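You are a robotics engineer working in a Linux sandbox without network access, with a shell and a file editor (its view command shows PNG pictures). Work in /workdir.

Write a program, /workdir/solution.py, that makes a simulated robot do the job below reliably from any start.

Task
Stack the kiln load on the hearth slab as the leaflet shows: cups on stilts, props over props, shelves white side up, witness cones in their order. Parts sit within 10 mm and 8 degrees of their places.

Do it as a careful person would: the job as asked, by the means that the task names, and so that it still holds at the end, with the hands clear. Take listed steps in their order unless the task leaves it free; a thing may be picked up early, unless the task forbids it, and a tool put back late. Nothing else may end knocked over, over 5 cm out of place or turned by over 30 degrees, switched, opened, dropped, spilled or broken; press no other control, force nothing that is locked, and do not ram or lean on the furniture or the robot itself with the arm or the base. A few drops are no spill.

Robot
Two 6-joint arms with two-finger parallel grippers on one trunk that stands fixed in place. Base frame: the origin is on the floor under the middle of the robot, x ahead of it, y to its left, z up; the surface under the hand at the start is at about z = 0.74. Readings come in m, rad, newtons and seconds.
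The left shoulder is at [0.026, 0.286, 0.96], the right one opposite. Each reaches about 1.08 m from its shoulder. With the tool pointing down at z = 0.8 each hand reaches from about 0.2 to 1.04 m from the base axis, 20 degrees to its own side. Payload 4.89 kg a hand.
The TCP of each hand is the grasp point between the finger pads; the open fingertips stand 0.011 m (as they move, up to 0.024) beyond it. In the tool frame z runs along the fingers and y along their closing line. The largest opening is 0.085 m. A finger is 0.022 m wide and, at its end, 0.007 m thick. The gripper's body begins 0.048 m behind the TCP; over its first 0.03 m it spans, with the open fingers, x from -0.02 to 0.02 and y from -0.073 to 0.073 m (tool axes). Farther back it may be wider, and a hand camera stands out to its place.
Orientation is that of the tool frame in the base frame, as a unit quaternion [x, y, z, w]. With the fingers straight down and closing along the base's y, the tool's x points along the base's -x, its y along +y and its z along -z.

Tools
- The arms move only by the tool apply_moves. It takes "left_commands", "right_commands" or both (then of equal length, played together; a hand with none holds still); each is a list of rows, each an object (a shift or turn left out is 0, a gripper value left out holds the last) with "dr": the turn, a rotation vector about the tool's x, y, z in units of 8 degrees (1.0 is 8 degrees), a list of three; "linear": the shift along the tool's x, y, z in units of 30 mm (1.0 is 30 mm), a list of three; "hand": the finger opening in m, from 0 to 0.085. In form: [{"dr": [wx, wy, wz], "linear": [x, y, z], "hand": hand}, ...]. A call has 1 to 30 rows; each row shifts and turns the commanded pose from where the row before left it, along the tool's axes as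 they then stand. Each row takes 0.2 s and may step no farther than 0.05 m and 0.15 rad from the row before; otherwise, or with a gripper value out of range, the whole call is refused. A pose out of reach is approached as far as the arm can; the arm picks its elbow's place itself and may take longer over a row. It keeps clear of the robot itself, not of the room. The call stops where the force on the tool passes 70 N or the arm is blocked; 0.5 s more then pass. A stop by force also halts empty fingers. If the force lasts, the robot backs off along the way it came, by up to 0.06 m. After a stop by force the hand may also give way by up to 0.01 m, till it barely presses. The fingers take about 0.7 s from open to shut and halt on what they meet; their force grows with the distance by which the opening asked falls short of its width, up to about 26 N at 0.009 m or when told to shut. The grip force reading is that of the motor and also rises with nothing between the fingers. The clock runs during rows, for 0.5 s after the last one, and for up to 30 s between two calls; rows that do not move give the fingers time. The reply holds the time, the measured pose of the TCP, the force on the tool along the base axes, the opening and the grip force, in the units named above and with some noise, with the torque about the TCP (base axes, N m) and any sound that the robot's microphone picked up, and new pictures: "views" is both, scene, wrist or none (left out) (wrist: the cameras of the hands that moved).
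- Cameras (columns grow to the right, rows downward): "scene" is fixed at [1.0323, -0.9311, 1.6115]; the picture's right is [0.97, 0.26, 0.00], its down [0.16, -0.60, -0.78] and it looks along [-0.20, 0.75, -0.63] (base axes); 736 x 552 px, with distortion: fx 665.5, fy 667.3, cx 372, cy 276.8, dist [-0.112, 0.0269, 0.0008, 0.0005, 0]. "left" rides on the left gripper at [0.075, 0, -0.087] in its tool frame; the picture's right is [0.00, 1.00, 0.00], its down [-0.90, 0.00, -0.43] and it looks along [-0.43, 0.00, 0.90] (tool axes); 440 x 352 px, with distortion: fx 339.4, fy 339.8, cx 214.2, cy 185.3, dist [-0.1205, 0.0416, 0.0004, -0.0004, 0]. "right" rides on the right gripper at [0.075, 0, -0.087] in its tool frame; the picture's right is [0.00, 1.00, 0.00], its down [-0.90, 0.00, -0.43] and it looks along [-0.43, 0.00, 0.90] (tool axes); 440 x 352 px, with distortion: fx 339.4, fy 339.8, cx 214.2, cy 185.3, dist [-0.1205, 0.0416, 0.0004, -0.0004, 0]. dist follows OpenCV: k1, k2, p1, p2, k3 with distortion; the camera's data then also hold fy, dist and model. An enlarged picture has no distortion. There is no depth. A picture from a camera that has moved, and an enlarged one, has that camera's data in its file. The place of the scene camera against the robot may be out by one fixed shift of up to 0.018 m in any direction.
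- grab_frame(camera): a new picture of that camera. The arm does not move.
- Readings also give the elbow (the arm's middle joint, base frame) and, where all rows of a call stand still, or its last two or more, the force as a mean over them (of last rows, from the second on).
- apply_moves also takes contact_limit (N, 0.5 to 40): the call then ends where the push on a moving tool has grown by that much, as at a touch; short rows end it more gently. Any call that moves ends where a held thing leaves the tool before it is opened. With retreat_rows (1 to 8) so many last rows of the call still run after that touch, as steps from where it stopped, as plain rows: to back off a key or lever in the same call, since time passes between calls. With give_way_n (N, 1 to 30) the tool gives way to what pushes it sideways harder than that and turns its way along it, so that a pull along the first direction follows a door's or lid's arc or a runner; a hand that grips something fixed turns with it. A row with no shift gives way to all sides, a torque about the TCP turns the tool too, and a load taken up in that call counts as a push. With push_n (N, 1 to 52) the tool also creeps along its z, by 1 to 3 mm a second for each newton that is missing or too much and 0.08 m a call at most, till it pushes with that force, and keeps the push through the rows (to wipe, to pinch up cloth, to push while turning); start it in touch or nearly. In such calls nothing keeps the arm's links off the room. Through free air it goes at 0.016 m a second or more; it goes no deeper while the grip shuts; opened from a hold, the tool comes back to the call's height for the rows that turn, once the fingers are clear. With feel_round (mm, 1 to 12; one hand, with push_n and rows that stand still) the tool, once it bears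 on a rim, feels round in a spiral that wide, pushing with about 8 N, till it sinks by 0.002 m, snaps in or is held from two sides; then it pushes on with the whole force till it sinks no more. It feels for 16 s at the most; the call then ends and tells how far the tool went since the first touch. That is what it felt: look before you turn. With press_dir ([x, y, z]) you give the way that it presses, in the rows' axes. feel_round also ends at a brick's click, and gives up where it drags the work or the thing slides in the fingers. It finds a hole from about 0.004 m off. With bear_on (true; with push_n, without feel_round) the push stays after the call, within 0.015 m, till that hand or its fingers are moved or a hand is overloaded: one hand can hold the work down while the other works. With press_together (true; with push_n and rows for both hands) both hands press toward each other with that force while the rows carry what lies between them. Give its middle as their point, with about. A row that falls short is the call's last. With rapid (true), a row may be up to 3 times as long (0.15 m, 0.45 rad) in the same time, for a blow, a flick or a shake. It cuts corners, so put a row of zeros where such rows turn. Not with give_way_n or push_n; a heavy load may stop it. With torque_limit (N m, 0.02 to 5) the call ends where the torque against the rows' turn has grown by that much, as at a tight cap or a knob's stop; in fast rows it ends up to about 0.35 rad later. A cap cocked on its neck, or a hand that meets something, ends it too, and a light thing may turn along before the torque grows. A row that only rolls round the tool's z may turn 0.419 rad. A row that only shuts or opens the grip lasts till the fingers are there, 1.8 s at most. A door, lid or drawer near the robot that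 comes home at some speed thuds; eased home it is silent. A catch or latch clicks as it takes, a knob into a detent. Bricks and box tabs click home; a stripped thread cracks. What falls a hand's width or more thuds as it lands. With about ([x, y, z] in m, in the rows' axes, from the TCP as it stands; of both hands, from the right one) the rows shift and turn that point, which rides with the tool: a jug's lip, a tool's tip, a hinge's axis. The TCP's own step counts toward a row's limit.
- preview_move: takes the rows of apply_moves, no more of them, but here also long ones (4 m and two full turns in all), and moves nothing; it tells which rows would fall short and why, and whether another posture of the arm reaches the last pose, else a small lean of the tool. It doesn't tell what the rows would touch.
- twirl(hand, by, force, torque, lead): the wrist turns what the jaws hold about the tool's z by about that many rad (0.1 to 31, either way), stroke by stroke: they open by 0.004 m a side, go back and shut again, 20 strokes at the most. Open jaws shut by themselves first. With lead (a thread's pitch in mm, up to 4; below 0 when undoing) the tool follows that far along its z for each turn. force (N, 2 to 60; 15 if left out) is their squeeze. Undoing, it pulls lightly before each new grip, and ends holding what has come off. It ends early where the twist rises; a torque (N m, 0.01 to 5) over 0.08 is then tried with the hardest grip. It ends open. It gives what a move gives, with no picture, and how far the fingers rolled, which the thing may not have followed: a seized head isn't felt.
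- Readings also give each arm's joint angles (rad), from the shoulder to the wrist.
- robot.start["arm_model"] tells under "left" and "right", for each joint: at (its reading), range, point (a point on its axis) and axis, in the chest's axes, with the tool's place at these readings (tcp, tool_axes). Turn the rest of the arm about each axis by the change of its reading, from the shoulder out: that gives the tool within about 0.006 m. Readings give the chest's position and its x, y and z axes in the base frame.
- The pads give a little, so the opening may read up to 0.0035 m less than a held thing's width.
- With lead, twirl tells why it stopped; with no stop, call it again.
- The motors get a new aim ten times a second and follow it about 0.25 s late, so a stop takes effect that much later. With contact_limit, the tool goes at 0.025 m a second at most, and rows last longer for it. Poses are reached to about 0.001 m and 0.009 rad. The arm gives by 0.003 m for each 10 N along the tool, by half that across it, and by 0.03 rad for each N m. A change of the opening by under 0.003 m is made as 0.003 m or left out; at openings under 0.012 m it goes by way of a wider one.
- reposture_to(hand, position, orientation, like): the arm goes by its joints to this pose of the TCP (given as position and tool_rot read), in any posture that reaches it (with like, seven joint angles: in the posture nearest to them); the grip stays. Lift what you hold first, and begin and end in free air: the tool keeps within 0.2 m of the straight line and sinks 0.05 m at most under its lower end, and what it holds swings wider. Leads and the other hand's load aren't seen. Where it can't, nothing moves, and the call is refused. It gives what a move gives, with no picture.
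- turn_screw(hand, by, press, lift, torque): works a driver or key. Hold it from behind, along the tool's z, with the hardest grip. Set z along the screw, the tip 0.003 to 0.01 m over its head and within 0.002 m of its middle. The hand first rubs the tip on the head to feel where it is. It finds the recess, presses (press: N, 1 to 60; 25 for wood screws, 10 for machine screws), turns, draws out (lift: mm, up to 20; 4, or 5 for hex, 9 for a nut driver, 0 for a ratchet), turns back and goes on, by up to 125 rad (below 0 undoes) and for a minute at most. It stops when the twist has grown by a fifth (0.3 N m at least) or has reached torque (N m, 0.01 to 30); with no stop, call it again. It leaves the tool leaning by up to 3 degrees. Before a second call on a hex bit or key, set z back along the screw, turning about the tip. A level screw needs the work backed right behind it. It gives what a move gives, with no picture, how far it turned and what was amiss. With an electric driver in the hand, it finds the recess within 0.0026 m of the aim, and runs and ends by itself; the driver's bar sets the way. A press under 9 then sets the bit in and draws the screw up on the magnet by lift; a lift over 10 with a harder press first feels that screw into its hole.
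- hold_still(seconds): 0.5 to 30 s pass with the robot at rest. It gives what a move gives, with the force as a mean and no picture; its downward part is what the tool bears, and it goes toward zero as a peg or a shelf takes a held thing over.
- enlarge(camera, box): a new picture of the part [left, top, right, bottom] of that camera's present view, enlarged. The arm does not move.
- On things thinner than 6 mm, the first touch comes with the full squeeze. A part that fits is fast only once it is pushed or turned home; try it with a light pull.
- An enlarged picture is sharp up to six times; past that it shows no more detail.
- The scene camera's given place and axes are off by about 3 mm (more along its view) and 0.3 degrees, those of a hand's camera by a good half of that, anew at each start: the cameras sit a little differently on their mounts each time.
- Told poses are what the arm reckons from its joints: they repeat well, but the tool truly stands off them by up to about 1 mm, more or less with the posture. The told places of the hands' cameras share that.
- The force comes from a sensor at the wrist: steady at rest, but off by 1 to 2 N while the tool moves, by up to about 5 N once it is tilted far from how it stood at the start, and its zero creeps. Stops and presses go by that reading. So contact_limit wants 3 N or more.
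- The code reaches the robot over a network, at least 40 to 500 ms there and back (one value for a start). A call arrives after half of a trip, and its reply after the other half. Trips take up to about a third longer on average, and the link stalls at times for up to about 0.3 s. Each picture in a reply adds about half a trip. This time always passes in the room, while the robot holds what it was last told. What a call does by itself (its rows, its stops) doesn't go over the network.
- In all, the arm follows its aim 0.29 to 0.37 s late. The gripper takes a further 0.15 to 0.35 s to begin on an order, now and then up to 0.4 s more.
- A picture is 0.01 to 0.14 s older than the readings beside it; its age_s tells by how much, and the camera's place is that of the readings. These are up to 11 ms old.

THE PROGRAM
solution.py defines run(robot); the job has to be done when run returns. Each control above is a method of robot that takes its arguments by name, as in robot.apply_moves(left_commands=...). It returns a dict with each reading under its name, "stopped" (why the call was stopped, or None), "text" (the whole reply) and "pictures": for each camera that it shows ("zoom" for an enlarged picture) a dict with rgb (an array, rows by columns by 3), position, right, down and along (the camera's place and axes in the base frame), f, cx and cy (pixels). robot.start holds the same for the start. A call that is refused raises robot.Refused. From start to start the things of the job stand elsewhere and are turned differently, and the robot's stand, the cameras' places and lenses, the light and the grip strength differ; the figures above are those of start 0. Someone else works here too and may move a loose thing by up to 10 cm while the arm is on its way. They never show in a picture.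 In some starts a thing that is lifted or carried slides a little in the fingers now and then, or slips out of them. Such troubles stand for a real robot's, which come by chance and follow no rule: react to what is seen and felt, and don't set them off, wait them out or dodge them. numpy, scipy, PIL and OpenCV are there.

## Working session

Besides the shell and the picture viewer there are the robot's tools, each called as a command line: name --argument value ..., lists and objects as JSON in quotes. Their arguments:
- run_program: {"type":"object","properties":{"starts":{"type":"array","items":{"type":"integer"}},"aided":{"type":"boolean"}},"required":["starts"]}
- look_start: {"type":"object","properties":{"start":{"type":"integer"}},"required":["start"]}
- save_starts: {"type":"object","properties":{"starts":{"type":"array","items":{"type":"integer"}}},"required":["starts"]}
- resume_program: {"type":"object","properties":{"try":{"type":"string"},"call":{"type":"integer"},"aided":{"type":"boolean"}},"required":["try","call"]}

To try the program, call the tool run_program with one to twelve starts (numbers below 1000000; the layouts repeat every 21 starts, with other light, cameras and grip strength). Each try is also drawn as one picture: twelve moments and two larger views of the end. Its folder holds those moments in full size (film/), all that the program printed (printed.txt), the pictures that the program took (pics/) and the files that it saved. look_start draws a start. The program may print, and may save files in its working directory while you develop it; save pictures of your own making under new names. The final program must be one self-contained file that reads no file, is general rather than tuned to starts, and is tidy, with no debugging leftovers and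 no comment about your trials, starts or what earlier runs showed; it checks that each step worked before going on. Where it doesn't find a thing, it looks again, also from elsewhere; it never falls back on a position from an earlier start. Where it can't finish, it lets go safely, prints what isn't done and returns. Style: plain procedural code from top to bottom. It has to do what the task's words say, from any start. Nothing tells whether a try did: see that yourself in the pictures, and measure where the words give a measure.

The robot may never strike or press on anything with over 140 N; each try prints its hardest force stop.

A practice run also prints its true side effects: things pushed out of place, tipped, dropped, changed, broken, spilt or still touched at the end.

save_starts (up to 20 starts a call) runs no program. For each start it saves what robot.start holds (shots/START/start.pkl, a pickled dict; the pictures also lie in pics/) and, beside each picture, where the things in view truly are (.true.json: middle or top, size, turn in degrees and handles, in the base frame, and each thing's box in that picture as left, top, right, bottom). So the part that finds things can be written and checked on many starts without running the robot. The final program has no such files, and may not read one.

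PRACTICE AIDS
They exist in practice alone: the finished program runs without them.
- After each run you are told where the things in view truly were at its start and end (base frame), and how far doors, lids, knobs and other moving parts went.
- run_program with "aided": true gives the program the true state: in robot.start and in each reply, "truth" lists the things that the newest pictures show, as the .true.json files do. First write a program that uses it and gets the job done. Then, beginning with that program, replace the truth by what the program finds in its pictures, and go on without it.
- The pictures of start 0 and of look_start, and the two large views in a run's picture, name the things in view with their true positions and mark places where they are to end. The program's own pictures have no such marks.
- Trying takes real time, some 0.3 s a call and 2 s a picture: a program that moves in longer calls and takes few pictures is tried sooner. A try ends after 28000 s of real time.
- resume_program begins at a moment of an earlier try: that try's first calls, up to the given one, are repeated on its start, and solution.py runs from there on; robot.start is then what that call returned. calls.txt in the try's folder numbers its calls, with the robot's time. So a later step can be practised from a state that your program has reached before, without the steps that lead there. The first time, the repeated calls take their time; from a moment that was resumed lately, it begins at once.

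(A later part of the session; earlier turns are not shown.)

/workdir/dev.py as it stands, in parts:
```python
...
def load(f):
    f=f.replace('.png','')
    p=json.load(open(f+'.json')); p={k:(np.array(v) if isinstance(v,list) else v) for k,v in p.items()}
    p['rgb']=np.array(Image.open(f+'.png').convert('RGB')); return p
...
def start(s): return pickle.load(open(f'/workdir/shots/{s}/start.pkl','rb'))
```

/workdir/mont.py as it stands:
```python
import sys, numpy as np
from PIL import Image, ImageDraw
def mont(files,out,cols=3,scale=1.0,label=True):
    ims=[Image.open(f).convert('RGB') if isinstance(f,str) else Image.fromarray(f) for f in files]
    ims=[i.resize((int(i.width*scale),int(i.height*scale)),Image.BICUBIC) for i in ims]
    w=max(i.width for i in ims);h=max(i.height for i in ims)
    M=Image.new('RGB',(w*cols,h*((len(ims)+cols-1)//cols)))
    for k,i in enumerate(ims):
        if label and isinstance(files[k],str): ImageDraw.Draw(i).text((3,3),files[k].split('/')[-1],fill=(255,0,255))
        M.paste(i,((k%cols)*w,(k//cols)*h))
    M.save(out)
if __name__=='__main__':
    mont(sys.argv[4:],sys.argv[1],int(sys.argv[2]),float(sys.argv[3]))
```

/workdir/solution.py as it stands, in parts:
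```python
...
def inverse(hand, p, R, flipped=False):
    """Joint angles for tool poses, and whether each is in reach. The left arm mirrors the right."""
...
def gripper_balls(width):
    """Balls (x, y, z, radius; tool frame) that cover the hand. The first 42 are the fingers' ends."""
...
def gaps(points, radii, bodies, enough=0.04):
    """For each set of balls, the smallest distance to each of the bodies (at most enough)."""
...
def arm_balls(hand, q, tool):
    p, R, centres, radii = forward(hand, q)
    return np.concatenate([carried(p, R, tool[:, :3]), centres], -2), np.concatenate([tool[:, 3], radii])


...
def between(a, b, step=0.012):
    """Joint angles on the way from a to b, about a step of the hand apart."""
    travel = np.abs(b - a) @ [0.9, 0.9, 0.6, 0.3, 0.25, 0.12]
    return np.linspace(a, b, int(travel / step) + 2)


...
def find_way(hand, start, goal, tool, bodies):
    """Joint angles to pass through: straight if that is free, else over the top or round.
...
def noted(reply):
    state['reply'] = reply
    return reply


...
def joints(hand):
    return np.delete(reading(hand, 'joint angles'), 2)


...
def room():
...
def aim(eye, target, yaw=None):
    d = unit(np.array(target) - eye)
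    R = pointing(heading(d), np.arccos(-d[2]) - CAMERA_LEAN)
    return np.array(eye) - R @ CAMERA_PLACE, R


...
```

run_program --starts '[11,12,13,14,15,16,17,18,19,20]'

```text
start 11: the program ran to its end; ended at 14 s after 5 calls; force stops 0; side effects: none; picture: runs/010_start11/film.png
truly, at the start (base frame, m): hearth slab middle [0.82, 0.041, 0.755], turned -44.0 degrees; tall kiln prop middle [0.749, 0.187, 0.772], turned 94.0 degrees; short kiln prop middle [0.651, 0.085, 0.765], turned 141.0 degrees; tall kiln prop middle [0.959, -0.03, 0.772], turned 12.0 degrees; short kiln prop middle [0.519, 0.069, 0.765], turned -23.0 degrees; tall kiln prop middle [0.616, 0.193, 0.772], turned 121.0 degrees; short kiln prop middle [0.558, -0.092, 0.765], turned 164.0 degrees; kiln stilt middle [0.425, 0.06, 0.746], turned -68.0 degrees; chalky espresso cup middle [0.717, -0.186, 0.761], turned -113.0 degrees; kiln stilt middle [0.722, 0.3, 0.746], turned 180.0 degrees; chalky espresso cup middle [0.688, 0.382, 0.761], turned 89.0 degrees; kiln shelf middle [0.99, -0.146, 0.826], turned 135.0 degrees; kiln shelf middle [1.027, -0.176, 0.826], turned 135.0 degrees; cone holder middle [0.626, -0.016, 0.746], turned -37.0 degrees; witness cone middle [0.67, -0.074, 0.76], turned -82.0 degrees; witness cone middle [0.876, -0.299, 0.76], turned -102.0 degrees
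truly, at the end (base frame, m): hearth slab middle [0.82, 0.041, 0.755], turned -44.0 degrees; tall kiln prop middle [0.749, 0.187, 0.772], turned 94.0 degrees; short kiln prop middle [0.651, 0.085, 0.765], turned 141.0 degrees; tall kiln prop middle [0.959, -0.03, 0.772], turned 12.0 degrees; short kiln prop middle [0.519, 0.069, 0.765], turned -23.0 degrees; short kiln prop middle [0.558, -0.092, 0.765], turned 164.0 degrees; kiln stilt middle [0.425, 0.06, 0.746], turned -68.0 degrees; chalky espresso cup middle [0.717, -0.186, 0.761], turned -113.0 degrees; kiln stilt middle [0.722, 0.3, 0.746], turned 180.0 degrees; kiln shelf middle [0.99, -0.146, 0.826], turned 135.0 degrees; kiln shelf middle [1.027, -0.176, 0.826], turned 135.0 degrees; cone holder middle [0.626, -0.016, 0.746], turned -37.0 degrees; witness cone middle [0.67, -0.074, 0.76], turned -82.0 degrees; witness cone middle [0.876, -0.299, 0.76], turned -102.0 degrees; witness cone middle [0.729, -0.098, 0.76], turned -40.0 degrees; terracotta salt dish middle [0.915, -0.096, 0.751], turned 51.0 degrees

start 12: the program ran to its end; ended at 13 s after 5 calls; force stops 0; side effects: none; picture: runs/010_start12/film.png
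truly, at the start (base frame, m): hearth slab middle [0.795, 0.059, 0.755], turned -31.0 degrees; tall kiln prop middle [0.734, 0.321, 0.772], turned 137.0 degrees; short kiln prop middle [0.462, 0.157, 0.765], turned -154.0 degrees; tall kiln prop middle [0.588, 0.143, 0.772], turned -44.0 degrees; short kiln prop middle [0.611, 0.256, 0.765], turned -170.0 degrees; tall kiln prop middle [0.735, 0.398, 0.772], turned -28.0 degrees; short kiln prop middle [0.611, 0.337, 0.765], turned -93.0 degrees; kiln stilt middle [0.583, 0.207, 0.746], turned 49.0 degrees; chalky espresso cup middle [0.557, -0.056, 0.761], turned 158.0 degrees; kiln stilt middle [0.504, 0.067, 0.746], turned -1.0 degrees; chalky espresso cup middle [0.68, -0.105, 0.761], turned 28.0 degrees; kiln shelf middle [1.022, -0.139, 0.826], turned 0.0 degrees; kiln shelf middle [1.054, -0.174, 0.826], turned 0.0 degrees; cone holder middle [0.748, -0.318, 0.746], turned 38.0 degrees; witness cone middle [0.886, -0.106, 0.76], turned 93.0 degrees; witness cone middle [0.607, -0.164, 0.76], turned 150.0 degrees
truly, at the end (base frame, m): hearth slab middle [0.795, 0.059, 0.755], turned -31.0 degrees; tall kiln prop middle [0.734, 0.321, 0.772], turned 137.0 degrees; short kiln prop middle [0.462, 0.157, 0.765], turned -154.0 degrees; tall kiln prop middle [0.588, 0.143, 0.772], turned -44.0 degrees; short kiln prop middle [0.611, 0.256, 0.765], turned -170.0 degrees; tall kiln prop middle [0.735, 0.398, 0.772], turned -28.0 degrees; kiln stilt middle [0.583, 0.207, 0.746], turned 49.0 degrees; chalky espresso cup middle [0.557, -0.056, 0.761], turned 158.0 degrees; kiln stilt middle [0.504, 0.067, 0.746], turned -1.0 degrees; chalky espresso cup middle [0.68, -0.105, 0.761], turned 28.0 degrees; kiln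 shelf middle [1.022, -0.139, 0.826], turned 0.0 degrees; kiln shelf middle [1.054, -0.174, 0.826], turned 0.0 degrees; cone holder middle [0.748, -0.318, 0.746], turned 38.0 degrees; witness cone middle [0.886, -0.106, 0.76], turned 93.0 degrees; witness cone middle [0.607, -0.164, 0.76], turned 150.0 degrees; witness cone middle [0.735, -0.222, 0.76], turned 1.0 degrees

start 13: the program ran to its end; ended at 16 s after 5 calls; force stops 0; side effects: none; picture: runs/010_start13/film.png
truly, at the start (base frame, m): hearth slab middle [0.803, 0.032, 0.755], turned -45.0 degrees; tall kiln prop middle [0.667, -0.008, 0.772], turned -81.0 degrees; short kiln prop middle [0.521, 0.012, 0.765], turned 91.0 degrees; tall kiln prop middle [0.703, 0.26, 0.772], turned -110.0 degrees; short kiln prop middle [0.511, 0.181, 0.765], turned 31.0 degrees; tall kiln prop middle [0.596, 0.085, 0.772], turned 26.0 degrees; short kiln prop middle [0.663, 0.308, 0.765], turned 74.0 degrees; kiln stilt middle [0.569, -0.053, 0.746], turned 179.0 degrees; chalky espresso cup middle [0.626, -0.103, 0.761], turned -22.0 degrees; kiln stilt middle [0.667, 0.128, 0.746], turned 13.0 degrees; chalky espresso cup middle [0.488, -0.078, 0.761], turned 114.0 degrees; kiln shelf middle [1.012, -0.15, 0.826], turned 0.0 degrees; kiln shelf middle [1.055, -0.173, 0.826], turned 0.0 degrees; cone holder middle [0.625, 0.202, 0.746], turned 175.0 degrees; witness cone middle [0.928, -0.072, 0.76], turned -43.0 degrees; witness cone middle [0.804, -0.275, 0.76], turned -136.0 degrees
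truly, at the end (base frame, m): hearth slab middle [0.803, 0.032, 0.755], turned -45.0 degrees; tall kiln prop middle [0.667, -0.008, 0.772], turned -81.0 degrees; short kiln prop middle [0.521, 0.012, 0.765], turned 91.0 degrees; tall kiln prop middle [0.703, 0.26, 0.772], turned -110.0 degrees; short kiln prop middle [0.511, 0.181, 0.765], turned 31.0 degrees; tall kiln prop middle [0.596, 0.085, 0.772], turned 26.0 degrees; short kiln prop middle [0.663, 0.308, 0.765], turned 74.0 degrees; kiln stilt middle [0.569, -0.053, 0.746], turned 179.0 degrees; chalky espresso cup middle [0.626, -0.103, 0.761], turned -22.0 degrees; kiln stilt middle [0.667, 0.128, 0.746], turned 13.0 degrees; chalky espresso cup middle [0.488, -0.078, 0.761], turned 114.0 degrees; kiln shelf middle [1.012, -0.15, 0.826], turned 0.0 degrees; kiln shelf middle [1.055, -0.173, 0.826], turned 0.0 degrees; cone holder middle [0.625, 0.202, 0.746], turned 175.0 degrees; witness cone middle [0.928, -0.072, 0.76], turned -43.0 degrees; witness cone middle [0.804, -0.275, 0.76], turned -136.0 degrees

start 14: the program ran to its end; ended at 13 s after 5 calls; force stops 0; side effects: none; picture: runs/010_start14/film.png
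truly, at the start (base frame, m): hearth slab middle [0.806, 0.028, 0.755], turned -45.0 degrees; tall kiln prop middle [0.667, -0.028, 0.772], turned -44.0 degrees; short kiln prop middle [0.748, 0.305, 0.765], turned 108.0 degrees; tall kiln prop middle [0.7, 0.238, 0.772], turned -103.0 degrees; short kiln prop middle [0.481, 0.144, 0.765], turned -165.0 degrees; tall kiln prop middle [0.508, 0.185, 0.772], turned -43.0 degrees; short kiln prop middle [0.68, 0.177, 0.765], turned 148.0 degrees; kiln stilt middle [0.654, -0.113, 0.746], turned 68.0 degrees; chalky espresso cup middle [0.614, 0.193, 0.761], turned -143.0 degrees; kiln stilt middle [0.579, -0.078, 0.746], turned 135.0 degrees; chalky espresso cup middle [0.635, 0.11, 0.761], turned 43.0 degrees; kiln shelf middle [1.006, -0.155, 0.826], turned 135.0 degrees; kiln shelf middle [1.037, -0.192, 0.826], turned 135.0 degrees; cone holder middle [0.725, -0.092, 0.746], turned -54.0 degrees; witness cone middle [0.62, -0.153, 0.76], turned -129.0 degrees; witness cone middle [0.674, -0.163, 0.76], turned 15.0 degrees
truly, at the end (base frame, m): hearth slab middle [0.806, 0.028, 0.755], turned -45.0 degrees; tall kiln prop middle [0.667, -0.028, 0.772], turned -44.0 degrees; short kiln prop middle [0.748, 0.305, 0.765], turned 108.0 degrees; tall kiln prop middle [0.7, 0.238, 0.772], turned -103.0 degrees; short kiln prop middle [0.481, 0.144, 0.765], turned -165.0 degrees; tall kiln prop middle [0.508, 0.185, 0.772], turned -43.0 degrees; short kiln prop middle [0.68, 0.177, 0.765], turned 148.0 degrees; kiln stilt middle [0.654, -0.113, 0.746], turned 68.0 degrees; chalky espresso cup middle [0.614, 0.193, 0.761], turned -143.0 degrees; kiln stilt middle [0.579, -0.078, 0.746], turned 135.0 degrees;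 chalky espresso cup middle [0.635, 0.11, 0.761], turned 43.0 degrees; kiln shelf middle [1.006, -0.155, 0.826], turned 135.0 degrees; kiln shelf middle [1.037, -0.192, 0.826], turned 135.0 degrees; cone holder middle [0.725, -0.092, 0.746], turned -54.0 degrees; witness cone middle [0.62, -0.153, 0.76], turned -129.0 degrees; witness cone middle [0.674, -0.163, 0.76], turned 15.0 degrees

start 15: the program ran to its end; ended at 14 s after 5 calls; force stops 0; side effects: none; picture: runs/010_start15/film.png
truly, at the start (base frame, m): hearth slab middle [0.807, 0.013, 0.755], turned -45.0 degrees; tall kiln prop middle [0.633, -0.116, 0.772], turned 50.0 degrees; short kiln prop middle [0.739, -0.163, 0.765], turned 155.0 degrees; tall kiln prop middle [0.552, 0.258, 0.772], turned 50.0 degrees; short kiln prop middle [0.646, 0.138, 0.765], turned 107.0 degrees; tall kiln prop middle [0.583, 0.124, 0.772], turned 9.0 degrees; short kiln prop middle [0.618, 0.294, 0.765], turned 143.0 degrees; kiln stilt middle [0.76, 0.159, 0.746], turned -167.0 degrees; chalky espresso cup middle [0.508, 0.085, 0.761], turned -14.0 degrees; kiln stilt middle [0.573, 0.047, 0.746], turned 57.0 degrees; chalky espresso cup middle [0.703, 0.421, 0.761], turned 154.0 degrees; kiln shelf middle [1.022, -0.121, 0.826], turned 135.0 degrees; kiln shelf middle [1.053, -0.158, 0.826], turned 135.0 degrees; cone holder middle [0.603, -0.042, 0.746], turned 103.0 degrees; witness cone middle [0.939, -0.186, 0.76], turned 128.0 degrees; witness cone middle [0.87, -0.332, 0.76], turned 178.0 degrees
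truly, at the end (base frame, m): hearth slab middle [0.807, 0.013, 0.755], turned -45.0 degrees; tall kiln prop middle [0.633, -0.116, 0.772], turned 50.0 degrees; short kiln prop middle [0.739, -0.163, 0.765], turned 155.0 degrees; short kiln prop middle [0.646, 0.138, 0.765], turned 107.0 degrees; kiln stilt middle [0.76, 0.159, 0.746], turned -167.0 degrees; chalky espresso cup middle [0.703, 0.421, 0.761], turned 154.0 degrees; kiln shelf middle [1.022, -0.121, 0.826], turned 135.0 degrees; kiln shelf middle [1.053, -0.158, 0.826], turned 135.0 degrees; cone holder middle [0.603, -0.042, 0.746], turned 103.0 degrees; witness cone middle [0.939, -0.186, 0.76], turned 128.0 degrees; witness cone middle [0.87, -0.332, 0.76], turned 178.0 degrees; witness cone middle [0.86, 0.131, 0.76], turned 133.0 degrees; terracotta salt dish middle [0.751, -0.249, 0.751], turned -112.0 degrees; kiln load leaflet middle [0.975, 0.197, 0.873], turned -45.0 degrees; cone block middle [0.863, -0.184, 0.746], turned -45.0 degrees; black thumb nut middle [0.979, -0.389, 0.747], turned -45.0 degrees

start 16: the program ran to its end; ended at 14 s after 5 calls; force stops 0; side effects: none; picture: runs/010_start16/film.png
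truly, at the start (base frame, m): hearth slab middle [0.751, 0.006, 0.755], turned -136.0 degrees; tall kiln prop middle [0.627, 0.302, 0.772], turned 139.0 degrees; short kiln prop middle [0.659, 0.366, 0.765], turned -138.0 degrees; tall kiln prop middle [0.776, 0.377, 0.772], turned 140.0 degrees; short kiln prop middle [0.619, 0.071, 0.765], turned -124.0 degrees; tall kiln prop middle [0.644, 0.251, 0.772], turned -113.0 degrees; short kiln prop middle [0.492, 0.117, 0.765], turned 101.0 degrees; kiln stilt middle [0.612, 0.195, 0.746], turned 149.0 degrees; chalky espresso cup middle [0.542, -0.099, 0.761], turned 33.0 degrees; kiln stilt middle [0.593, 0.128, 0.746], turned -61.0 degrees; chalky espresso cup middle [0.713, 0.202, 0.761], turned -152.0 degrees; kiln shelf middle [1.032, -0.14, 0.826], turned 0.0 degrees; kiln shelf middle [1.056, -0.182, 0.826], turned 0.0 degrees; cone holder middle [0.701, -0.214, 0.746], turned -42.0 degrees; witness cone middle [0.817, -0.213, 0.76], turned 38.0 degrees; witness cone middle [0.761, -0.152, 0.76], turned 71.0 degrees
truly, at the end (base frame, m): hearth slab middle [0.751, 0.006, 0.755], turned -136.0 degrees; tall kiln prop middle [0.627, 0.302, 0.772], turned 139.0 degrees; short kiln prop middle [0.659, 0.366, 0.765], turned -138.0 degrees; tall kiln prop middle [0.776, 0.377, 0.772], turned 140.0 degrees; short kiln prop middle [0.619, 0.071, 0.765], turned -124.0 degrees; tall kiln prop middle [0.644, 0.251, 0.772], turned -113.0 degrees; short kiln prop middle [0.492, 0.117, 0.765], turned 101.0 degrees; chalky espresso cup middle [0.542, -0.099, 0.761], turned 33.0 degrees; chalky espresso cup middle [0.713, 0.202, 0.761], turned -152.0 degrees; kiln shelf middle [1.032, -0.14, 0.826], turned 0.0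 degrees; kiln shelf middle [1.056, -0.182, 0.826], turned 0.0 degrees; cone holder middle [0.701, -0.214, 0.746], turned -42.0 degrees; witness cone middle [0.817, -0.213, 0.76], turned 38.0 degrees; witness cone middle [0.761, -0.152, 0.76], turned 71.0 degrees; witness cone middle [0.871, 0.093, 0.76], turned -138.0 degrees; terracotta salt dish middle [0.95, -0.004, 0.751], turned 24.0 degrees

start 17: the program ran to its end; ended at 13 s after 5 calls; force stops 0; side effects: none; picture: runs/010_start17/film.png
truly, at the start (base frame, m): hearth slab middle [0.806, 0.029, 0.755], turned -45.0 degrees; tall kiln prop middle [0.631, -0.094, 0.772], turned -150.0 degrees; short kiln prop middle [0.682, 0.154, 0.765], turned 26.0 degrees; tall kiln prop middle [0.55, 0.219, 0.772], turned 169.0 degrees; short kiln prop middle [0.659, -0.022, 0.765], turned 59.0 degrees; tall kiln prop middle [0.777, 0.359, 0.772], turned -108.0 degrees; short kiln prop middle [0.647, 0.226, 0.765], turned 155.0 degrees; kiln stilt middle [0.566, -0.029, 0.746], turned 28.0 degrees; chalky espresso cup middle [0.6, 0.051, 0.761], turned 67.0 degrees; kiln stilt middle [0.488, 0.154, 0.746], turned 106.0 degrees; chalky espresso cup middle [0.674, 0.384, 0.761], turned 172.0 degrees; kiln shelf middle [0.976, -0.079, 0.826], turned 135.0 degrees; kiln shelf middle [1.0, -0.121, 0.826], turned 135.0 degrees; cone holder middle [0.703, -0.166, 0.746], turned 39.0 degrees; witness cone middle [0.812, -0.217, 0.76], turned -104.0 degrees; witness cone middle [0.496, 0.048, 0.76], turned -114.0 degrees
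truly, at the end (base frame, m): hearth slab middle [0.806, 0.029, 0.755], turned -45.0 degrees; tall kiln prop middle [0.631, -0.094, 0.772], turned -150.0 degrees; short kiln prop middle [0.682, 0.154, 0.765], turned 26.0 degrees; tall kiln prop middle [0.55, 0.219, 0.772], turned 169.0 degrees; short kiln prop middle [0.659, -0.022, 0.765], turned 59.0 degrees; tall kiln prop middle [0.777, 0.359, 0.772], turned -108.0 degrees; short kiln prop middle [0.647, 0.226, 0.765], turned 155.0 degrees; kiln stilt middle [0.566, -0.029, 0.746], turned 28.0 degrees; chalky espresso cup middle [0.6, 0.051, 0.761], turned 67.0 degrees; kiln stilt middle [0.488, 0.154, 0.746], turned 106.0 degrees; chalky espresso cup middle [0.674, 0.384, 0.761], turned 172.0 degrees; kiln shelf middle [0.976, -0.079, 0.826], turned 135.0 degrees; kiln shelf middle [1.0, -0.121, 0.826], turned 135.0 degrees; cone holder middle [0.703, -0.166, 0.746], turned 39.0 degrees; witness cone middle [0.812, -0.217, 0.76], turned -104.0 degrees; witness cone middle [0.496, 0.048, 0.76], turned -114.0 degrees

start 18: the program ran to its end; ended at 15 s after 5 calls; force stops 0; side effects: none; picture: runs/010_start18/film.png
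truly, at the start (base frame, m): hearth slab middle [0.848, -0.005, 0.755], turned -36.0 degrees; tall kiln prop middle [0.713, 0.177, 0.772], turned 155.0 degrees; short kiln prop middle [0.775, -0.125, 0.765], turned 138.0 degrees; tall kiln prop middle [0.759, 0.152, 0.772], turned 101.0 degrees; short kiln prop middle [0.804, 0.32, 0.765], turned 143.0 degrees; tall kiln prop middle [0.74, 0.083, 0.772], turned 117.0 degrees; short kiln prop middle [0.624, 0.015, 0.765], turned 160.0 degrees; kiln stilt middle [0.584, -0.061, 0.746], turned -137.0 degrees; chalky espresso cup middle [0.684, 0.309, 0.761], turned -24.0 degrees; kiln stilt middle [0.47, 0.129, 0.746], turned 140.0 degrees; chalky espresso cup middle [0.616, 0.205, 0.761], turned -152.0 degrees; kiln shelf middle [1.051, -0.164, 0.826], turned 135.0 degrees; kiln shelf middle [1.093, -0.189, 0.826], turned 135.0 degrees; cone holder middle [0.816, -0.26, 0.746], turned -28.0 degrees; witness cone middle [0.782, -0.192, 0.76], turned 85.0 degrees; witness cone middle [0.686, -0.144, 0.76], turned 135.0 degrees
truly, at the end (base frame, m): hearth slab middle [0.848, -0.005, 0.755], turned -36.0 degrees; tall kiln prop middle [0.713, 0.177, 0.772], turned 155.0 degrees; short kiln prop middle [0.775, -0.125, 0.765], turned 138.0 degrees; tall kiln prop middle [0.759, 0.152, 0.772], turned 101.0 degrees; short kiln prop middle [0.804, 0.32, 0.765], turned 143.0 degrees; tall kiln prop middle [0.74, 0.083, 0.772], turned 117.0 degrees; short kiln prop middle [0.624, 0.015, 0.765], turned 160.0 degrees; kiln stilt middle [0.584, -0.061, 0.746], turned -137.0 degrees; chalky espresso cup middle [0.684, 0.309, 0.761], turned -24.0 degrees; kiln stilt middle [0.47, 0.129, 0.746], turned 140.0 degrees;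 chalky espresso cup middle [0.616, 0.205, 0.761], turned -152.0 degrees; kiln shelf middle [1.051, -0.164, 0.826], turned 135.0 degrees; kiln shelf middle [1.093, -0.189, 0.826], turned 135.0 degrees; cone holder middle [0.816, -0.26, 0.746], turned -28.0 degrees; witness cone middle [0.782, -0.192, 0.76], turned 85.0 degrees; witness cone middle [0.686, -0.144, 0.76], turned 135.0 degrees
stopped in row 4 (left hand): the arm was blocked (forearm on something outside); the commanded pose is now the measured one

start 19: the program ran to its end; ended at 13 s after 5 calls; force stops 0; side effects: none; picture: runs/010_start19/film.png
truly, at the start (base frame, m): hearth slab middle [0.812, 0.042, 0.755], turned -41.0 degrees; tall kiln prop middle [0.603, 0.268, 0.772], turned 61.0 degrees; short kiln prop middle [0.665, -0.173, 0.765], turned 110.0 degrees; tall kiln prop middle [0.619, 0.013, 0.772], turned 48.0 degrees; short kiln prop middle [0.679, 0.236, 0.765], turned 98.0 degrees; tall kiln prop middle [0.669, 0.114, 0.772], turned -153.0 degrees; short kiln prop middle [0.838, 0.375, 0.765], turned 94.0 degrees; kiln stilt middle [0.73, 0.156, 0.746], turned 52.0 degrees; chalky espresso cup middle [0.599, 0.154, 0.761], turned -16.0 degrees; kiln stilt middle [0.506, 0.057, 0.746], turned -30.0 degrees; chalky espresso cup middle [0.5, 0.196, 0.761], turned -106.0 degrees; kiln shelf middle [1.004, -0.132, 0.826], turned 135.0 degrees; kiln shelf middle [1.038, -0.165, 0.826], turned 135.0 degrees; cone holder middle [0.779, -0.208, 0.746], turned 107.0 degrees; witness cone middle [0.706, -0.101, 0.76], turned 143.0 degrees; witness cone middle [0.566, 0.011, 0.76], turned -136.0 degrees
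truly, at the end (base frame, m): hearth slab middle [0.812, 0.042, 0.755], turned -41.0 degrees; tall kiln prop middle [0.603, 0.268, 0.772], turned 61.0 degrees; short kiln prop middle [0.665, -0.173, 0.765], turned 110.0 degrees; tall kiln prop middle [0.619, 0.013, 0.772], turned 48.0 degrees; short kiln prop middle [0.679, 0.236, 0.765], turned 98.0 degrees; tall kiln prop middle [0.669, 0.114, 0.772], turned -153.0 degrees; short kiln prop middle [0.838, 0.375, 0.765], turned 94.0 degrees; kiln stilt middle [0.73, 0.156, 0.746], turned 52.0 degrees; chalky espresso cup middle [0.599, 0.154, 0.761], turned -16.0 degrees; kiln stilt middle [0.506, 0.057, 0.746], turned -30.0 degrees; chalky espresso cup middle [0.5, 0.196, 0.761], turned -106.0 degrees; kiln shelf middle [1.004, -0.132, 0.826], turned 135.0 degrees; kiln shelf middle [1.038, -0.165, 0.826], turned 135.0 degrees; cone holder middle [0.779, -0.208, 0.746], turned 107.0 degrees; witness cone middle [0.706, -0.101, 0.76], turned 143.0 degrees; witness cone middle [0.566, 0.011, 0.76], turned -136.0 degrees

start 20: the program ran to its end; ended at 14 s after 5 calls; force stops 0; side effects: none; picture: runs/010_start20/film.png
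truly, at the start (base frame, m): hearth slab middle [0.804, 0.035, 0.755], turned -38.0 degrees; tall kiln prop middle [0.697, 0.235, 0.772], turned -61.0 degrees; short kiln prop middle [0.508, 0.185, 0.765], turned 135.0 degrees; tall kiln prop middle [0.745, 0.193, 0.772], turned 130.0 degrees; short kiln prop middle [0.658, -0.013, 0.765], turned 160.0 degrees; tall kiln prop middle [0.764, 0.389, 0.772], turned -29.0 degrees; short kiln prop middle [0.609, 0.347, 0.765], turned 75.0 degrees; kiln stilt middle [0.493, 0.088, 0.746], turned -2.0 degrees; chalky espresso cup middle [0.526, -0.009, 0.761], turned 94.0 degrees; kiln stilt middle [0.584, 0.075, 0.746], turned 73.0 degrees; chalky espresso cup middle [0.683, -0.119, 0.761], turned -87.0 degrees; kiln shelf middle [1.02, -0.111, 0.826], turned 135.0 degrees; kiln shelf middle [1.056, -0.143, 0.826], turned 135.0 degrees; cone holder middle [0.583, 0.225, 0.746], turned 75.0 degrees; witness cone middle [0.812, -0.239, 0.76], turned 51.0 degrees; witness cone middle [0.599, -0.102, 0.76], turned -4.0 degrees
truly, at the end (base frame, m): hearth slab middle [0.804, 0.035, 0.755], turned -38.0 degrees; tall kiln prop middle [0.697, 0.235, 0.772], turned -61.0 degrees; tall kiln prop middle [0.745, 0.193, 0.772], turned 130.0 degrees; short kiln prop middle [0.658, -0.013, 0.765], turned 160.0 degrees; tall kiln prop middle [0.764, 0.389, 0.772], turned -29.0 degrees; short kiln prop middle [0.609, 0.347, 0.765], turned 75.0 degrees; chalky espresso cup middle [0.683, -0.119, 0.761], turned -87.0 degrees; kiln shelf middle [1.02, -0.111, 0.826], turned 135.0 degrees; kiln shelf middle [1.056, -0.143, 0.826], turned 135.0 degrees; cone holder middle [0.583, 0.225, 0.746], turned 75.0 degrees; witness cone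 middle [0.812, -0.239, 0.76], turned 51.0 degrees; witness cone middle [0.599, -0.102, 0.76], turned -4.0 degrees; witness cone middle [0.672, 0.112, 0.76], turned 67.0 degrees; terracotta salt dish middle [0.899, -0.103, 0.751], turned 62.0 degrees; kiln load leaflet middle [0.949, 0.203, 0.873], turned -43.0 degrees; cone block middle [0.863, -0.184, 0.746], turned -45.0 degrees
```

```bash
cd /workdir; ls runs/010_start19/pics/*.png; python3 mont.py tmp/m.png 5 .8 $(for s in 009_start2 009_start6 010_start11 010_start15 010_start19; do ls runs/$s/pics/*.png | tail -n +4 | grep -v scene; done)
```

```text
runs/010_start19/pics/000_left.png
runs/010_start19/pics/000_right.png
runs/010_start19/pics/000_scene.png
runs/010_start19/pics/001_right.png
runs/010_start19/pics/002_right.png
runs/010_start19/pics/003_left.png
runs/010_start19/pics/005_left.png
runs/010_start19/pics/006_left.png
runs/010_start19/pics/006_scene.png
```

View /workdir/tmp/m.png

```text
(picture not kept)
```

```bash
cd /workdir; cat runs/010_start18/calls.txt; python3 - <<'EOF'
import solution as S, pickle, numpy as np, glob
from dev import *
for f in sorted(glob.glob('runs/010_start18/pics/*left.json')):
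    p=load(f[:-5]); z=np.cos(S.CAMERA_LEAN)*p['along']-np.sin(S.CAMERA_LEAN)*p['down']; y=p['right']; x=np.cross(y,z); R=np.array([x,y,z]).T
    t=p['position']-R@S.CAMERA_PLACE; q,ok=S.inverse('left',t,R); print(f,t,q,S.gaps(*S.arm_balls('left',q,S.gripper_balls(.085)),S.room()))
d=start(18); S.noted(d)
q,ok=S.inverse('left',*S.aim([0.48, 0.1, 1.2], [0.56, 0.17, S.TABLE]))
w=S.find_way('left',S.joints('left'),q,S.gripper_balls(.085),S.room())
print(np.array(w))
for a,b in zip(w[:-1],w[1:]): print(S.gaps(*S.arm_balls('left',S.between(a,b,.03),S.gripper_balls(.085)),S.room())[:,2])
EOF
ls runs/010_start18/film; python3 mont.py tmp/m.png 3 1 $(ls runs/010_start18/film/* | sed -n 4,9p)
```

```text
1 2.3 s apply_moves
2 5.5 s apply_moves
3 9.2 s apply_moves
4 11.0 s apply_moves
5 14.2 s apply_moves
runs/010_start18/pics/000_left.json [0.4248 0.2084 1.01  ] [ 0.2012 -0.1678  2.0684  1.9001  1.5688  0.2027] [0.04   0.04   0.0223 0.04   0.04   0.04   0.04  ]
runs/010_start18/pics/004_left.json [0.5197 0.1364 1.0997] [0.2203 0.1186 1.5377 1.5323 1.395  0.9315] [0.04 0.04 0.04 0.04 0.04 0.04 0.04]
runs/010_start18/pics/005_left.json [0.5496 0.1459 1.0937] [0.216  0.1666 1.4975 1.567  1.4516 0.9997] [0.04 0.04 0.04 0.04 0.04 0.04 0.04]
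runs/010_start18/pics/007_left.json [0.7652 0.0615 1.1103] [0.2978 0.8545 0.4083 1.2024 1.5633 0.0288] [0.04 0.04 0.04 0.04 0.04 0.04 0.04]
[[ 0.202  -0.162   2.068   1.904   1.571   0.202 ]
 [ 0.3249  0.1958  1.4531  1.5389  1.3843  1.0334]
 [ 0.2213  0.1252  1.5312  1.5276  1.3967  0.9289]]
[0.0216 0.0196 0.0177 0.0162 0.0152 0.0145 0.0144 0.0146 0.0153 0.0164 0.018  0.0199 0.0221 0.0246 0.0275 0.0305 0.0338 0.0373 0.04   0.04   0.04   0.04   0.04   0.04   0.04   0.04   0.04   0.04
 0.04   0.04   0.04   0.04   0.04   0.04   0.04   0.04   0.04  ]
[0.04 0.04 0.04 0.04 0.04 0.04 0.04 0.04 0.04]
00_0s.png
01_0s.png
02_6s.png
03_6s.png
04_6s.png
05_11s.png
06_11s.png
07_14s.png
08_14s.png
09_14s.png
10_15s.png
11_15s.png
```

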